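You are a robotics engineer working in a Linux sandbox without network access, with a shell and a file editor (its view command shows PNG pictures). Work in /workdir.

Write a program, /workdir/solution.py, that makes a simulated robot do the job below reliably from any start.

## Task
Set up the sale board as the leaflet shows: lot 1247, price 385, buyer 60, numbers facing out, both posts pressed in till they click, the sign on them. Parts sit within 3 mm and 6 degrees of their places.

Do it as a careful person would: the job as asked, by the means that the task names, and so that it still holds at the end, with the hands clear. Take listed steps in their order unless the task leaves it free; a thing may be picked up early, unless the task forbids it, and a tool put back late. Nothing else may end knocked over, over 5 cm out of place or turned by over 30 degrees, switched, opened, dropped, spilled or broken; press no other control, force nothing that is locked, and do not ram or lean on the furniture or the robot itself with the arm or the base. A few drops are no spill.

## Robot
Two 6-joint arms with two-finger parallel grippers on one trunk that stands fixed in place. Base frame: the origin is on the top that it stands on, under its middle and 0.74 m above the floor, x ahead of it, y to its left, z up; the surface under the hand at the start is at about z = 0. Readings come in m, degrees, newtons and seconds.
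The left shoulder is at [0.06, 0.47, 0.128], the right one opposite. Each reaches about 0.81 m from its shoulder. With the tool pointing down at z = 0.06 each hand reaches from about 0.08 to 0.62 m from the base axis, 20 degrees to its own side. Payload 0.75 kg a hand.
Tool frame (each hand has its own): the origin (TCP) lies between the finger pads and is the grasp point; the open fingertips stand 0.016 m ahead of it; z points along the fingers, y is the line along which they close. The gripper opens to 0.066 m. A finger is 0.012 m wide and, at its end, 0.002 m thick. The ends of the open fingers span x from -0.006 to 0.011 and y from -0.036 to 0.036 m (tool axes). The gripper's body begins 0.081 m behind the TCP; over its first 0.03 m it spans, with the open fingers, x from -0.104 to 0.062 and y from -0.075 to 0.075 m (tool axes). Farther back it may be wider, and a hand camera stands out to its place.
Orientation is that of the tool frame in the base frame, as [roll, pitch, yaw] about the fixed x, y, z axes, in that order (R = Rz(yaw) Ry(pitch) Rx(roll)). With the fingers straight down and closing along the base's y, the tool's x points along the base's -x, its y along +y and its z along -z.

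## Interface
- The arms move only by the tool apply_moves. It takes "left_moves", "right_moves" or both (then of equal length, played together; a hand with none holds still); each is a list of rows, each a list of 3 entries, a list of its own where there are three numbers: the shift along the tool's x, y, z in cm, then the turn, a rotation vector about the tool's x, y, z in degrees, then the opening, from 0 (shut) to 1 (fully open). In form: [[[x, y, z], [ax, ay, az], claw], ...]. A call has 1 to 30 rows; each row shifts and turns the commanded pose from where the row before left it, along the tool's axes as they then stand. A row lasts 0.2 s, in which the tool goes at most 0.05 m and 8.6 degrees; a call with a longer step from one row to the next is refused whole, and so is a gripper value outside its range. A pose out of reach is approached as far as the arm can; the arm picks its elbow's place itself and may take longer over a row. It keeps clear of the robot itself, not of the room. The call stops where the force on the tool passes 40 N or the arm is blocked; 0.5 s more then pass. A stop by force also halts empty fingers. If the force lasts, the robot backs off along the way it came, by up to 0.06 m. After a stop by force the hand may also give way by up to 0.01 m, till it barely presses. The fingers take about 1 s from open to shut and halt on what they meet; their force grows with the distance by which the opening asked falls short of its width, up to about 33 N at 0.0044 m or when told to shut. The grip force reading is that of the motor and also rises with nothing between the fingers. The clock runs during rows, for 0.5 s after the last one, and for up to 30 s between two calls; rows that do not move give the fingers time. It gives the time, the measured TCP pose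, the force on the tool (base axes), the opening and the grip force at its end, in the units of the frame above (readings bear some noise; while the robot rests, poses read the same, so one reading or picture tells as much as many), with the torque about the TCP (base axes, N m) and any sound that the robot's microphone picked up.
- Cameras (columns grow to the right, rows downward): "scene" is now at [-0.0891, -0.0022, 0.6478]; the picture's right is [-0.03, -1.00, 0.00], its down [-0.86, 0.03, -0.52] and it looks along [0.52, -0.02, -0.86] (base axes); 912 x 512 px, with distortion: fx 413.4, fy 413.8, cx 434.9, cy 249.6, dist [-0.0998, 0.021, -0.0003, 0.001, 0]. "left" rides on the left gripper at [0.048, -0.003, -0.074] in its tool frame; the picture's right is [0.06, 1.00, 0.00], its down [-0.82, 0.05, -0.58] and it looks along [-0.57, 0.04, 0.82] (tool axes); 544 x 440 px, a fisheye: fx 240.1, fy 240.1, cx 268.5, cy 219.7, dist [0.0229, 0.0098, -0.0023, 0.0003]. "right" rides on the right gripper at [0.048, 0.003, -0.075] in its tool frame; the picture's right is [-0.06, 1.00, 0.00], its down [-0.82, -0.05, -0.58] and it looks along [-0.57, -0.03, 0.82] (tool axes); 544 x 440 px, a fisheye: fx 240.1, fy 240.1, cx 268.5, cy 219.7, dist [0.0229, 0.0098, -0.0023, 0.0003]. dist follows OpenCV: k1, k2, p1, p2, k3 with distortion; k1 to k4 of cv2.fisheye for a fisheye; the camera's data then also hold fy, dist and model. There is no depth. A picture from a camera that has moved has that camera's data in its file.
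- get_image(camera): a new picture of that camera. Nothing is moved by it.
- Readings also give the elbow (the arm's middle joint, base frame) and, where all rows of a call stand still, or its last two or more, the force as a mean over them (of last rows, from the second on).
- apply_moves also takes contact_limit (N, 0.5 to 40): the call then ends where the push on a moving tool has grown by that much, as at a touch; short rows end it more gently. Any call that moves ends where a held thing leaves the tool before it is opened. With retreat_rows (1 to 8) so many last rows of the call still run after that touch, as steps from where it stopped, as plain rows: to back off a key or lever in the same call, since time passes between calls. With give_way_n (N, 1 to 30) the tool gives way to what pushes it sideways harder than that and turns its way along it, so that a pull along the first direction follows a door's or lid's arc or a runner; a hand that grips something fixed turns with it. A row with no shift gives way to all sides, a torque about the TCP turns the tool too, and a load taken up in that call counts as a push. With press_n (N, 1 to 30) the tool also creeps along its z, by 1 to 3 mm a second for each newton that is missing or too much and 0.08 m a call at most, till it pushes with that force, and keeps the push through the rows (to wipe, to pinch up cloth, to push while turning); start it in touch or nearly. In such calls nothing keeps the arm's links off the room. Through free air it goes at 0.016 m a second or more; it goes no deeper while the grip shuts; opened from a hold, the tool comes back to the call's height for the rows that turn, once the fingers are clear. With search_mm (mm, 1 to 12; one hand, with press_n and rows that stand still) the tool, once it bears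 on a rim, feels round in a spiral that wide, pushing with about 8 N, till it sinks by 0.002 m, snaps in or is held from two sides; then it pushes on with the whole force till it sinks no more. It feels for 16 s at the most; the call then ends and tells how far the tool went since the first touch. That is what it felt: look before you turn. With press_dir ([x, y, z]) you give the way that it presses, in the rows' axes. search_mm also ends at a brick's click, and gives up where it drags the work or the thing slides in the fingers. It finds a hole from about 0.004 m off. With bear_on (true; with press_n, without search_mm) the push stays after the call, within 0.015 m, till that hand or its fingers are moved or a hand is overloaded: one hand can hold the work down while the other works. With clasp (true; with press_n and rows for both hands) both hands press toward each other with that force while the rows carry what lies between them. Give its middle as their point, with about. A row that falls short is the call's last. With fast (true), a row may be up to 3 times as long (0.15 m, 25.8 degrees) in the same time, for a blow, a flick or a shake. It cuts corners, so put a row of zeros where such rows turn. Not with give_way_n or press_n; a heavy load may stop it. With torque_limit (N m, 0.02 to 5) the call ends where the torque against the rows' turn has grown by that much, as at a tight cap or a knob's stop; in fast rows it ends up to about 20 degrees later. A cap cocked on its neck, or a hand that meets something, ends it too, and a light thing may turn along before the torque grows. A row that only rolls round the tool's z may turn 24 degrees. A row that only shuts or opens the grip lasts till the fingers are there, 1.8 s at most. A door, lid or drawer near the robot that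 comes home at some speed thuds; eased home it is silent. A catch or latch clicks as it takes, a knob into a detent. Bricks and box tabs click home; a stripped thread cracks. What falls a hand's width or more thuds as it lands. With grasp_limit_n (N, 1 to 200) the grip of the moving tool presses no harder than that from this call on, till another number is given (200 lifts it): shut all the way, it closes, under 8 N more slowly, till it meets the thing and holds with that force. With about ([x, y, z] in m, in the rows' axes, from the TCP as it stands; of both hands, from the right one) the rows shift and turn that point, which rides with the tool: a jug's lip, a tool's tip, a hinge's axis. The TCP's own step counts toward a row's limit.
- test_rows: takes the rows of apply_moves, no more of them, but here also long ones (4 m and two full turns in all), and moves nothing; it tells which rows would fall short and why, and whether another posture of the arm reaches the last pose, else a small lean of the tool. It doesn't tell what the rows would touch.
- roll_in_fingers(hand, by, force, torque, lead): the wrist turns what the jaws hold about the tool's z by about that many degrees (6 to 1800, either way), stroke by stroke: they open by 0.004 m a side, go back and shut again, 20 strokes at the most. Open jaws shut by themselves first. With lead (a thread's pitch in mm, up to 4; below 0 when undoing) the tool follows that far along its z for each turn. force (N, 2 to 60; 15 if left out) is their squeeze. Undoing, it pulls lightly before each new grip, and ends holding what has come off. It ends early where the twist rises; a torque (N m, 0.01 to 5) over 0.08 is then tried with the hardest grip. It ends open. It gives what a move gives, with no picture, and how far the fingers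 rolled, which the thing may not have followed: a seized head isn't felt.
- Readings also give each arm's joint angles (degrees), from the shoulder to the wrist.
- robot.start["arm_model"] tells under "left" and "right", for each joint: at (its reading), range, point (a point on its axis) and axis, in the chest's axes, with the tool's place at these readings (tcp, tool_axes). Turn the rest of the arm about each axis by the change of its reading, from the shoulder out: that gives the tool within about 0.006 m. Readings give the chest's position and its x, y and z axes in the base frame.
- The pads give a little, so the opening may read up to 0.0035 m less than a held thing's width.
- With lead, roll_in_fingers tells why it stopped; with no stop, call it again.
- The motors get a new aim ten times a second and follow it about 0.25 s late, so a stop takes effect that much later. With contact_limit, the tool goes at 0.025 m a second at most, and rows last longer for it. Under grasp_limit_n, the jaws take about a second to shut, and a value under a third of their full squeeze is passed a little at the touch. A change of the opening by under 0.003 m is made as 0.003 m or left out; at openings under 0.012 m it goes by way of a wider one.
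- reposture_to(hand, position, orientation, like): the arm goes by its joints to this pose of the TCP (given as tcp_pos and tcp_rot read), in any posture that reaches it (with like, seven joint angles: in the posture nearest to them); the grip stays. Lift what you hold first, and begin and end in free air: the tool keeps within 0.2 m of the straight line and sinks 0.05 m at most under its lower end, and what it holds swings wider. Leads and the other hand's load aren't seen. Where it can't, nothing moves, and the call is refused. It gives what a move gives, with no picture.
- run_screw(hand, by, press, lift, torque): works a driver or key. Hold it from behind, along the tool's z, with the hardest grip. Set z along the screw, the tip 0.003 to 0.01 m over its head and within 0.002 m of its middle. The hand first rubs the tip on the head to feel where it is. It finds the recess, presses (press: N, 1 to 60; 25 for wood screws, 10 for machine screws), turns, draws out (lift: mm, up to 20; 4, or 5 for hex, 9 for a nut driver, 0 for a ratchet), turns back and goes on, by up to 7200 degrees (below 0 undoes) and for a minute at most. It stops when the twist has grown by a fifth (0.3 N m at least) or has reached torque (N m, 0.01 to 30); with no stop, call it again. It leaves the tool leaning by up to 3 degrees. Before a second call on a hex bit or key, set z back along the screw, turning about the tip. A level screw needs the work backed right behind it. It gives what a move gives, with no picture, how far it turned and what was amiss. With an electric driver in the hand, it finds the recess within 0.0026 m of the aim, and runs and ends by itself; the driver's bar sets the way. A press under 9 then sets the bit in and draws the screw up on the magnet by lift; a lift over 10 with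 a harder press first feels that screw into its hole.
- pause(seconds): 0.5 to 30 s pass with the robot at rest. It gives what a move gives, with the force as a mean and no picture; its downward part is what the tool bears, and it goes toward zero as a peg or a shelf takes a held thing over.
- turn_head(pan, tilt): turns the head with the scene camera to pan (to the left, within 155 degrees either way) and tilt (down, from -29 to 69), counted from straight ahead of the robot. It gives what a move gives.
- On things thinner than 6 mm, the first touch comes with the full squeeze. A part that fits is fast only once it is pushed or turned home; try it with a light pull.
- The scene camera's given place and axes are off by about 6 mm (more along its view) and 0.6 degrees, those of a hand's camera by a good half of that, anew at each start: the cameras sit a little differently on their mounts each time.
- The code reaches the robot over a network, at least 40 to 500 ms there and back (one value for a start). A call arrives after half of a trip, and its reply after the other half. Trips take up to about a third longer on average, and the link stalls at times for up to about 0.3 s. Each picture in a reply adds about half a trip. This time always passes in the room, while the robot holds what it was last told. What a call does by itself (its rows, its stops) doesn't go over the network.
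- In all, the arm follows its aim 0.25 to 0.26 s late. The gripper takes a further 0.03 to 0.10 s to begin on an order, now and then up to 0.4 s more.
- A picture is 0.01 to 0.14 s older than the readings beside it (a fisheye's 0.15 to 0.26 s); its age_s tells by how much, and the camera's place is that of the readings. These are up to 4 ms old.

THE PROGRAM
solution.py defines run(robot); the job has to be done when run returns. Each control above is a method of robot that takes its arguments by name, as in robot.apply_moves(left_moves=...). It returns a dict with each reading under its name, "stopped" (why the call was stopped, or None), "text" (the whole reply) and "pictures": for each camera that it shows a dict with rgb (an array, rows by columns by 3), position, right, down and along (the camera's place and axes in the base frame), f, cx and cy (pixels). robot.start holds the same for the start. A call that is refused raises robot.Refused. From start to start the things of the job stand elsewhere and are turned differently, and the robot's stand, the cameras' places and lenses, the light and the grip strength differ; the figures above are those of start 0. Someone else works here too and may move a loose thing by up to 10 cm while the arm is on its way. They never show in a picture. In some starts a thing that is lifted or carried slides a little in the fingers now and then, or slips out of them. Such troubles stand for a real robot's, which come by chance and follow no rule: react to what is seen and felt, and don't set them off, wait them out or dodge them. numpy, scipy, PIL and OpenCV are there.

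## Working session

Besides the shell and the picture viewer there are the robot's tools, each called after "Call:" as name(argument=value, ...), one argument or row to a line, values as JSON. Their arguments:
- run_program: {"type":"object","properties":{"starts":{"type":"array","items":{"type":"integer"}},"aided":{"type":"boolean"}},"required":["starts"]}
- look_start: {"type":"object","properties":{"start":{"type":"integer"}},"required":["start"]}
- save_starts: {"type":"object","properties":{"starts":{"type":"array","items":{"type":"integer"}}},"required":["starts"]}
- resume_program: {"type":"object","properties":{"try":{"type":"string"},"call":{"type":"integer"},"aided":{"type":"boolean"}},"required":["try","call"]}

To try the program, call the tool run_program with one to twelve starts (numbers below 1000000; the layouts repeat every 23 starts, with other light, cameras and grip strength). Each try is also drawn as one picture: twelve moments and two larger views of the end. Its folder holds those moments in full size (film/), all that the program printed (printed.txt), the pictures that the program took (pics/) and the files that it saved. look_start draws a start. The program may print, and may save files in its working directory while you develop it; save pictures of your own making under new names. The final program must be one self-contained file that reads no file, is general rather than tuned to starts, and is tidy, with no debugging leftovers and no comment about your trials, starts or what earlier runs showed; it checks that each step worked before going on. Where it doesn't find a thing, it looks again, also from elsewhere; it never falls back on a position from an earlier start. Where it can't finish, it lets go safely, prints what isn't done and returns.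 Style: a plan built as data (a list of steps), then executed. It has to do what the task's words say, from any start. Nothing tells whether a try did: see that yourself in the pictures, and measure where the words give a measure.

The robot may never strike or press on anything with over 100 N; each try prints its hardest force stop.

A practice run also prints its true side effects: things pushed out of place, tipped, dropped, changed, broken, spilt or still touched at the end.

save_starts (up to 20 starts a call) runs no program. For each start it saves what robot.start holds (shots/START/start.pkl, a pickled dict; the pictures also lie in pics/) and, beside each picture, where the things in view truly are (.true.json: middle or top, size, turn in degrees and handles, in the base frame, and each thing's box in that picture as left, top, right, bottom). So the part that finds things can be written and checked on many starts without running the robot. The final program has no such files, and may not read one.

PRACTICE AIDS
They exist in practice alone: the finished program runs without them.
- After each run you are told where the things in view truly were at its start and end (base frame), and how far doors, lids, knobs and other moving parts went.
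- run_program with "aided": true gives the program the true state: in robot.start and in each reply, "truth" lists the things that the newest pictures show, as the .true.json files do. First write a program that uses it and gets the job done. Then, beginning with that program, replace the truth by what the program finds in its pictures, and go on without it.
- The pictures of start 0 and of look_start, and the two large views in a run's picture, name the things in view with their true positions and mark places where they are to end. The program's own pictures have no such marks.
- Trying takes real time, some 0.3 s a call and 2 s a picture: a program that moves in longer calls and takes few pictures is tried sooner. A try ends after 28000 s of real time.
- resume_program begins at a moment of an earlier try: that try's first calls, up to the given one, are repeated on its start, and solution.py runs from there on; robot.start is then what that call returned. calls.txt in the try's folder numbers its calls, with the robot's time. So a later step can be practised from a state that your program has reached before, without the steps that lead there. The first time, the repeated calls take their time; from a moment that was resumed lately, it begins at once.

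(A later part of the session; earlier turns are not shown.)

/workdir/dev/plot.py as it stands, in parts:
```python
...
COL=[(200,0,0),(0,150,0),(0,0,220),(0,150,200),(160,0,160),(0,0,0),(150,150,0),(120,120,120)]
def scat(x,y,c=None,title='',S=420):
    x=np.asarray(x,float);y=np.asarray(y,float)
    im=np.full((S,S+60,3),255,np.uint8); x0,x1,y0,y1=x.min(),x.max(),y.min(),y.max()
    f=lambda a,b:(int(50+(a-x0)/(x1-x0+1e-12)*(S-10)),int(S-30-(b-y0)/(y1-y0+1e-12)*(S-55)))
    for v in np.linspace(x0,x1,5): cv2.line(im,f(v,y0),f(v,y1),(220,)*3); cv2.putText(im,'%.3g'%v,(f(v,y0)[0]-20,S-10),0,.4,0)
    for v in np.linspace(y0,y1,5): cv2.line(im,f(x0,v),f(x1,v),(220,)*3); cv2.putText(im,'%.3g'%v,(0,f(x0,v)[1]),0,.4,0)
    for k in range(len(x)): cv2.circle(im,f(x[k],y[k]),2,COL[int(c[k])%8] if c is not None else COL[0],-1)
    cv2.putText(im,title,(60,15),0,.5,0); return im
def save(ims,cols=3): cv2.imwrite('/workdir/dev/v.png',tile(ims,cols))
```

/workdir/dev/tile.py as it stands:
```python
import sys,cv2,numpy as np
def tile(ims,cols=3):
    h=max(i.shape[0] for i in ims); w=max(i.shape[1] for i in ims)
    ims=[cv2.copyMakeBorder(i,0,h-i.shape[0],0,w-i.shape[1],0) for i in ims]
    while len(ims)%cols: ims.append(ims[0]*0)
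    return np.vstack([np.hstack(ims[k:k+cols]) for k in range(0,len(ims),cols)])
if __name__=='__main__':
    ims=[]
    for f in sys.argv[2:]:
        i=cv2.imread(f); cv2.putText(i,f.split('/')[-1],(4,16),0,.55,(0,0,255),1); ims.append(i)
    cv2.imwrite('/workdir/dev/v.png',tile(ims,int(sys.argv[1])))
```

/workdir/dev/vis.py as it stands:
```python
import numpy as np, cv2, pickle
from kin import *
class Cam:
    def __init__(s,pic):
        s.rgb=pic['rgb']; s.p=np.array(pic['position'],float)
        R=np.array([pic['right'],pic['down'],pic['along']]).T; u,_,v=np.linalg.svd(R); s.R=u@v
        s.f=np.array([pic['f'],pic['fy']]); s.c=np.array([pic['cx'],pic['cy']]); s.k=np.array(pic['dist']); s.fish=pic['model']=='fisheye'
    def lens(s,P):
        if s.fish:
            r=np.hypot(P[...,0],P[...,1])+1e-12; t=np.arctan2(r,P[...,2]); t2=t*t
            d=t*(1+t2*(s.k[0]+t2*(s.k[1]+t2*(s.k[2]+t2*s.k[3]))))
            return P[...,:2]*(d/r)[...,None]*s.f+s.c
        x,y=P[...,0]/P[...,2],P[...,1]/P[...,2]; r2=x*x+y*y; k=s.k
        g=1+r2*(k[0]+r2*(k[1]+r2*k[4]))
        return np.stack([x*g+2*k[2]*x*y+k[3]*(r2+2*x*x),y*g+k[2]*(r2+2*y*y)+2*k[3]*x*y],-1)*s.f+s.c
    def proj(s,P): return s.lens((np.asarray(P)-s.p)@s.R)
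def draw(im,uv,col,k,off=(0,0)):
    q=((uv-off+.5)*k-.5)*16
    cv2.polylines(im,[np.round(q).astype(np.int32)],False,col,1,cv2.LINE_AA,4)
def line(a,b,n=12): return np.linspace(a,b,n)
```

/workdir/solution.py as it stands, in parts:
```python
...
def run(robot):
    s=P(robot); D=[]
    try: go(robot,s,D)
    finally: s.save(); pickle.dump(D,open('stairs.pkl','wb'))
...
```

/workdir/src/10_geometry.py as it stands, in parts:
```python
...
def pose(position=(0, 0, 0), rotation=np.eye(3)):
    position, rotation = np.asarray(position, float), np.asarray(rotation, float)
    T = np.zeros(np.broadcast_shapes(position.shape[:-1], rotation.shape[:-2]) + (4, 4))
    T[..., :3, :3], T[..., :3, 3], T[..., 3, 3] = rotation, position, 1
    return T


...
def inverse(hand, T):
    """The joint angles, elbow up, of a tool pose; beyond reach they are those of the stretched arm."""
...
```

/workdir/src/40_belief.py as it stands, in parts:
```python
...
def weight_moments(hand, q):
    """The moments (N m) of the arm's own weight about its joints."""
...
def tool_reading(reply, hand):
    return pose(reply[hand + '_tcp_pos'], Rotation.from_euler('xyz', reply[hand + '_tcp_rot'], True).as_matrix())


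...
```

```bash
cd /workdir; cat dev/t12.py | head -40; cat dev/plot.py; sed -n '/^def run/,$p' solution.py
```

```text
import sys,time,pickle
exec(open('/workdir/src/10_geometry.py').read()); exec(open('/workdir/src/20_shapes.py').read())
from vis import Cam
import feas
from plot import *
np.set_printoptions(precision=3,suppress=True,linewidth=190)
X=[];
for i in range(23):
    s=pickle.load(open(f'../shots/{i}/start.pkl','rb')); c=Cam(s['pictures']['scene']); im=c.rgb.astype(np.float32)+1
    g=im[...,1]**2/(im[...,0]*im[...,2]); m=(g>1.25)&(im[...,1]>im[...,0]*1.05)&(im[...,1]>im[...,2])&(im[...,1]>40)
    med=np.median(im[m],0)
    G=np.stack(np.meshgrid(np.arange(-.3,1,.005),np.arange(-.9,.9,.005),[0.],indexing='ij'),-1)[:,:,0]
    uv=np.round(c.proj(G)).astype(int); ok=(uv>=0).all(-1)&(uv<[912,512]).all(-1); M=np.zeros(ok.shape,np.uint8); M[ok]=m[uv[ok][:,1],uv[ok][:,0]]
    M=cv2.morphologyEx(M,cv2.MORPH_OPEN,np.ones((9,9))); n,lab,st,_=cv2.connectedComponentsWithStats(M); k=1+st[1:,4].argmax(); P=G[lab==k]
    r=cv2.minAreaRect(P[:,:2].astype(np.float32)); 
    print(i,med,m.mean().round(2),P.min(0)[:2],P.max(0)[:2],np.round(r[2],1),s['pictures']['scene']['f'], s['left_tcp_pos'],s['right_tcp_pos'])
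    im=im*(PALETTE[0]/med)
    W=feas.layout(i); S=Solids(list(W.values()))
    for name,(sh,T) in W.items():
        if name in('body',): continue
        for k,cn in enumerate(sh.corners):
            w=np.random.dirichlet(np.ones(len(cn))*.6,60); p=apply(T,w@cn); rays=unit(p-c.p); d,o,col=S.cast(c.p,rays)
            v=np.round(c.proj(p)).astype(int); keep=(o==list(W).index(name))&(v>=0).all(-1)&(v<[912,512]).all(-1)&(norm(unit(col)-unit(PALETTE[sh.paints[k]]))<1e-3)
            px=im[v[keep,1],v[keep,0]]
            if name=='board' and k>2: continue
            X+=[[*a,sh.paints[k]] for a in px if a.max()>70]
    X+=[[*a,0] for a in im[m][::1500]]
X=np.array(X); X=X[np.random.permutation(len(X))[:9000]]
a=np.clip(np.log(X[:,0]/X[:,1]),-1.2,1.6); b=np.clip(np.log(X[:,2]/X[:,1]),-2,1)
save([scat(a,b,X[:,3],'mat wood white yellow blue red brass pine',S=1000)],1)
for k,n in enumerate(PAINTS):
    if (X[:,3]==k).any(): print(n,np.median(X[X[:,3]==k,:3],0))
import cv2,numpy as np
from tile import tile
COL=[(200,0,0),(0,150,0),(0,0,220),(0,150,200),(160,0,160),(0,0,0),(150,150,0),(120,120,120)]
def scat(x,y,c=None,title='',S=420):
    x=np.asarray(x,float);y=np.asarray(y,float)
    im=np.full((S,S+60,3),255,np.uint8); x0,x1,y0,y1=x.min(),x.max(),y.min(),y.max()
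    f=lambda a,b:(int(50+(a-x0)/(x1-x0+1e-12)*(S-10)),int(S-30-(b-y0)/(y1-y0+1e-12)*(S-55)))
    for v in np.linspace(x0,x1,5): cv2.line(im,f(v,y0),f(v,y1),(220,)*3); cv2.putText(im,'%.3g'%v,(f(v,y0)[0]-20,S-10),0,.4,0)
    for v in np.linspace(y0,y1,5): cv2.line(im,f(x0,v),f(x1,v),(220,)*3); cv2.putText(im,'%.3g'%v,(0,f(x0,v)[1]),0,.4,0)
    for k in range(len(x)): cv2.circle(im,f(x[k],y[k]),2,COL[int(c[k])%8] if c is not None else COL[0],-1)
    cv2.putText(im,title,(60,15),0,.5,0); return im
def save(ims,cols=3): cv2.imwrite('/workdir/dev/v.png',tile(ims,cols))
def run(robot):
    s=P(robot); D=[]
    try: go(robot,s,D)
    finally: s.save(); pickle.dump(D,open('stairs.pkl','wb'))
def go(robot,s,D):
    H=('left','right')
    def sync(h,p,R):
        robot.reposture_to(hand=h,position=list(p),orientation=list(Rot.from_matrix(R).as_euler('xyz',degrees=True))); s.cmd[h][:2]=[np.array(p),R]
    for h,p in (('left',[.25,.45,.3]),('right',[.25,-.45,.3])):
        s.goj(h,np.array(p),down(0)); sync(h,p,down(0))
    for x,y,z,yaw,tilt in((.3,.3,.26,0,0),(.4,.15,.24,45,0),(.33,.11,.3,40,-35)):
        q0={}
        for h,sg in zip(H,(1,-1)):
            s.goj(h,np.array([x,y*sg,z]),down(-yaw*sg,tilt)); q0[h]=ik(h,*s.cmd[h][:2])
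        seq=[0,.5,1,1.5,2,2.1,2.2,2.3,2.4,2.5,2.6,2.7,2.8,3.0,3.2,3.2,2.9,2.6,2.3,2.0,1.7,1.4,1.1,.8,.5,.2,-.1,-.2,-.3,-.4,-.5,-.6,-.7,-2.5,0,0,-3,1,1.3,1.6]
        for v in seq:
            rows={}
            for h in H:
                q=q0[h]+np.radians(v)*np.array([.6*(1 if h=='left' else -1),-1,1,1,1,1]); p,R=fk(h,q); p0,R0,c=s.cmd[h]
                n=2 if np.linalg.norm(p-p0)>.02 else 1; rr=[]
                qa=ik(h,p0,R0)
                n=3 if abs(q[2]-qa[2])>.02 else 1
                for k in range(1,n+1):
                    p,R=fk(h,qa+(q-qa)*k/n); rr.append([list(R0.T@(p-p0)*100),list(Rot.from_matrix(R0.T@R).as_rotvec(degrees=True)),1]); p0,R0=p,R
                rows[h+'_moves']=rr+[[[0,0,0],[0,0,0],1]]; s.cmd[h][:2]=[p,R]
            r=robot.apply_moves(**rows)
            for h in H: D.append((h,ik(h,*s.cmd[h][:2]),ik(h,np.array(r[h+'_tcp_pos']),rpy(r[h+'_tcp_rot'])),r[h+'_joint angles'],r['stopped']))
    for h,p in (('left',[.25,.45,.3]),('right',[.25,-.45,.3])): s.goj(h,np.array(p),down(0))
    def brd():
        r=s.pic('scene'); t=[t for t in r['truth'] if t['name']=='stepped board'][0]; print(t); return np.array([*t['centre'][:2],0]),t['yaw']
    b,yaw=brd()
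    if abs(yaw+90)>2: return
    OFF={'right':np.radians([0.65,0.03,-0.02,-1.13,-1.02,2.01]),'left':np.radians([-0.27,0.32,0.11,2.47,0.95,-2.13])}
    def T(h,p,R): return fk(h,ik(h,np.array(p),R)-OFF[h]-np.radians([0,.7,.4,0,0,0]))
    h='left'
    for k in range(2):
        b,yaw=brd(); R=down(yaw); c=b+Rz(np.radians(yaw))@[-.085,.032,0]
        s.goj(h,*T(h,c+[0,0,.2],R),claw=.7); s.go(h,*T(h,c+[0,0,.165],R),step=.01,still=6)
    s.go(h,*T(h,c+[0,0,.124],R),step=.01,still=2); s.path(h,[],claw=0,still=1,tag='shut'); s.pic(h)
    for k in range(1,7):
        s.go(h,*T(h,c+Rz(np.radians(yaw))@[-.015*k,0,.124],R),step=.005,tag='pull'); brd()
    s.pic(h)
```

```bash
cd /workdir/dev; cat > s3.py <<'E'
from lib import *
from plot import *
ims=[]
for run in('010_start1','010_start3'):
    D=pickle.load(open(f'../runs/{run}/stairs.pkl','rb'))
    for h in HANDS[:1] if run[-1]=='3' else HANDS:
        d=[e for e in D if e[0]==h]; C=np.degrees([e[1] for e in d]); M=np.degrees([e[2] for e in d])
        n=len(d)//3; C0=np.repeat(C[::n],n,0)
        for j in range(6):
            im=np.full((300,330,3),255,np.uint8)
            for k in range(3):
                p=np.c_[165+(C-C0)[k*n:k*n+n,j]*45,170-(M-C0)[k*n:k*n+n,j]*38].astype(np.int32)
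                cv2.polylines(im,[p],False,COL[k]); [cv2.circle(im,tuple(map(int,a)),2,COL[k],-1) for a in p]
            cv2.line(im,(165-135,170+114),(165+135,170-114),(180,)*3); cv2.putText(im,f'{run[-1]} {h} j{j}',(5,15),0,.5,0); ims.append(im)
save(ims,6)
E
python s3.py
```

```text
(no output)
```

View /workdir/dev/v.png

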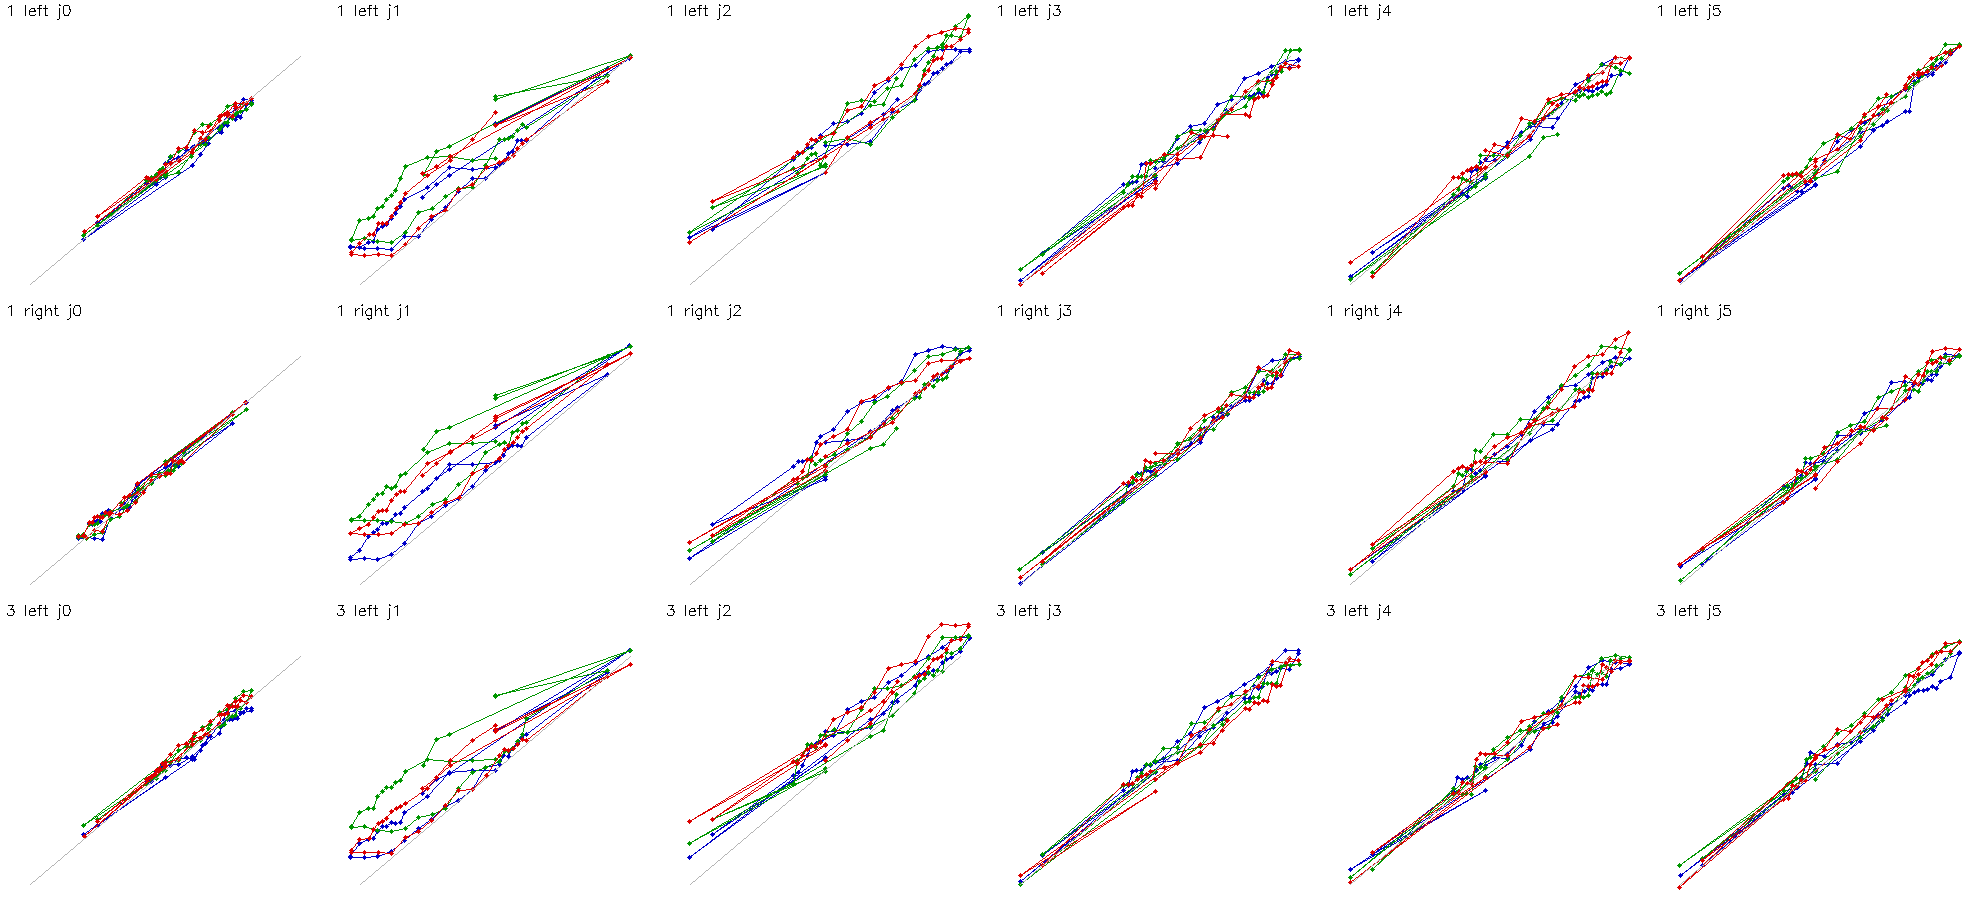

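```bash
cd /workdir; df -h /workdir | tail -1; du -sh runs; head -20 runs/007_start1/calls.txt; cd dev; cat > s4.py <<'E'
from lib import *
from plot import *
X=[]
for run in('005_start1','005_start2','004_start0','008_start1'):
    L=pickle.load(open(f'../runs/{run}/log.pkl','rb')); prev={}
    for tag,h,p,R,r in L:
        if p is None or r['stopped'] or any('out of reach' in k for k in r): 
            if p is not None: break
            continue
        c=inverse(h,pose(p,R)); m=inverse(h,tool_reading(r,h))
        if h in prev: X.append([c-prev[h],m-c,weight_moments(h,c)])
        prev[h]=c
X=np.array(X); print(X.shape); ims=[]
for j in range(6):
    k=(abs(X[:,0,j])>2.5*DEG)&(abs(X[:,1,j])<3*DEG); ims.append(scat(X[k,2,j]+1e-3*np.random.rand(k.sum()),X[k,1,j]/DEG,X[k,0,j]>0,f'j{j}'))
    for s in(0,1):
        m=k&((X[:,0,j]>0)==s); A=np.c_[np.ones(m.sum()),X[m,2,j]]; w=np.linalg.lstsq(A,X[m,1,j]/DEG,rcond=None)[0]; print(j,s,w,(A@w-X[m,1,j]/DEG).std())
save(ims,3)
E
python s4.py
```

```text
/dev/vda        252G  2.2G   79G   3% /
304M	runs
1 3.3 s apply_moves
2 4.3 s reposture_to
3 6.5 s apply_moves
4 7.5 s reposture_to
5 9.5 s apply_moves
6 11.3 s apply_moves
7 11.6 s get_image
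8 13.8 s apply_moves
9 14.1 s get_image
10 15.9 s apply_moves
11 16.2 s get_image
12 19.1 s apply_moves
13 19.4 s get_image
14 22.4 s apply_moves
15 28.6 s apply_moves
16 28.8 s get_image
17 29.3 s get_image
18 31.9 s apply_moves
19 32.1 s get_image
20 32.6 s get_image
(124, 3, 6)
0 0 [-0.07  0.  ] 0.2239497164944587
0 1 [0.09 0.  ] 0.31120293626761897
1 0 [-0.32  0.22] 0.47363220264105865
1 1 [-1.36  0.17] 0.7410267848947218
2 0 [-10.15   2.86] 0.8803522796984882
2 1 [-0.63  0.11] 0.5937368525732714
3 0 [ 0.18 -0.09] 0.30085328456409377
3 1 [-0.21 -0.16] 0.29279861164254484
4 0 [0.15 0.26] 0.388233209203174
4 1 [-0.11  0.07] 0.7861190055006279
5 0 [0.29 0.  ] 0.519372081522717
5 1 [-0.18  0.  ] 0.24893201238720591
```

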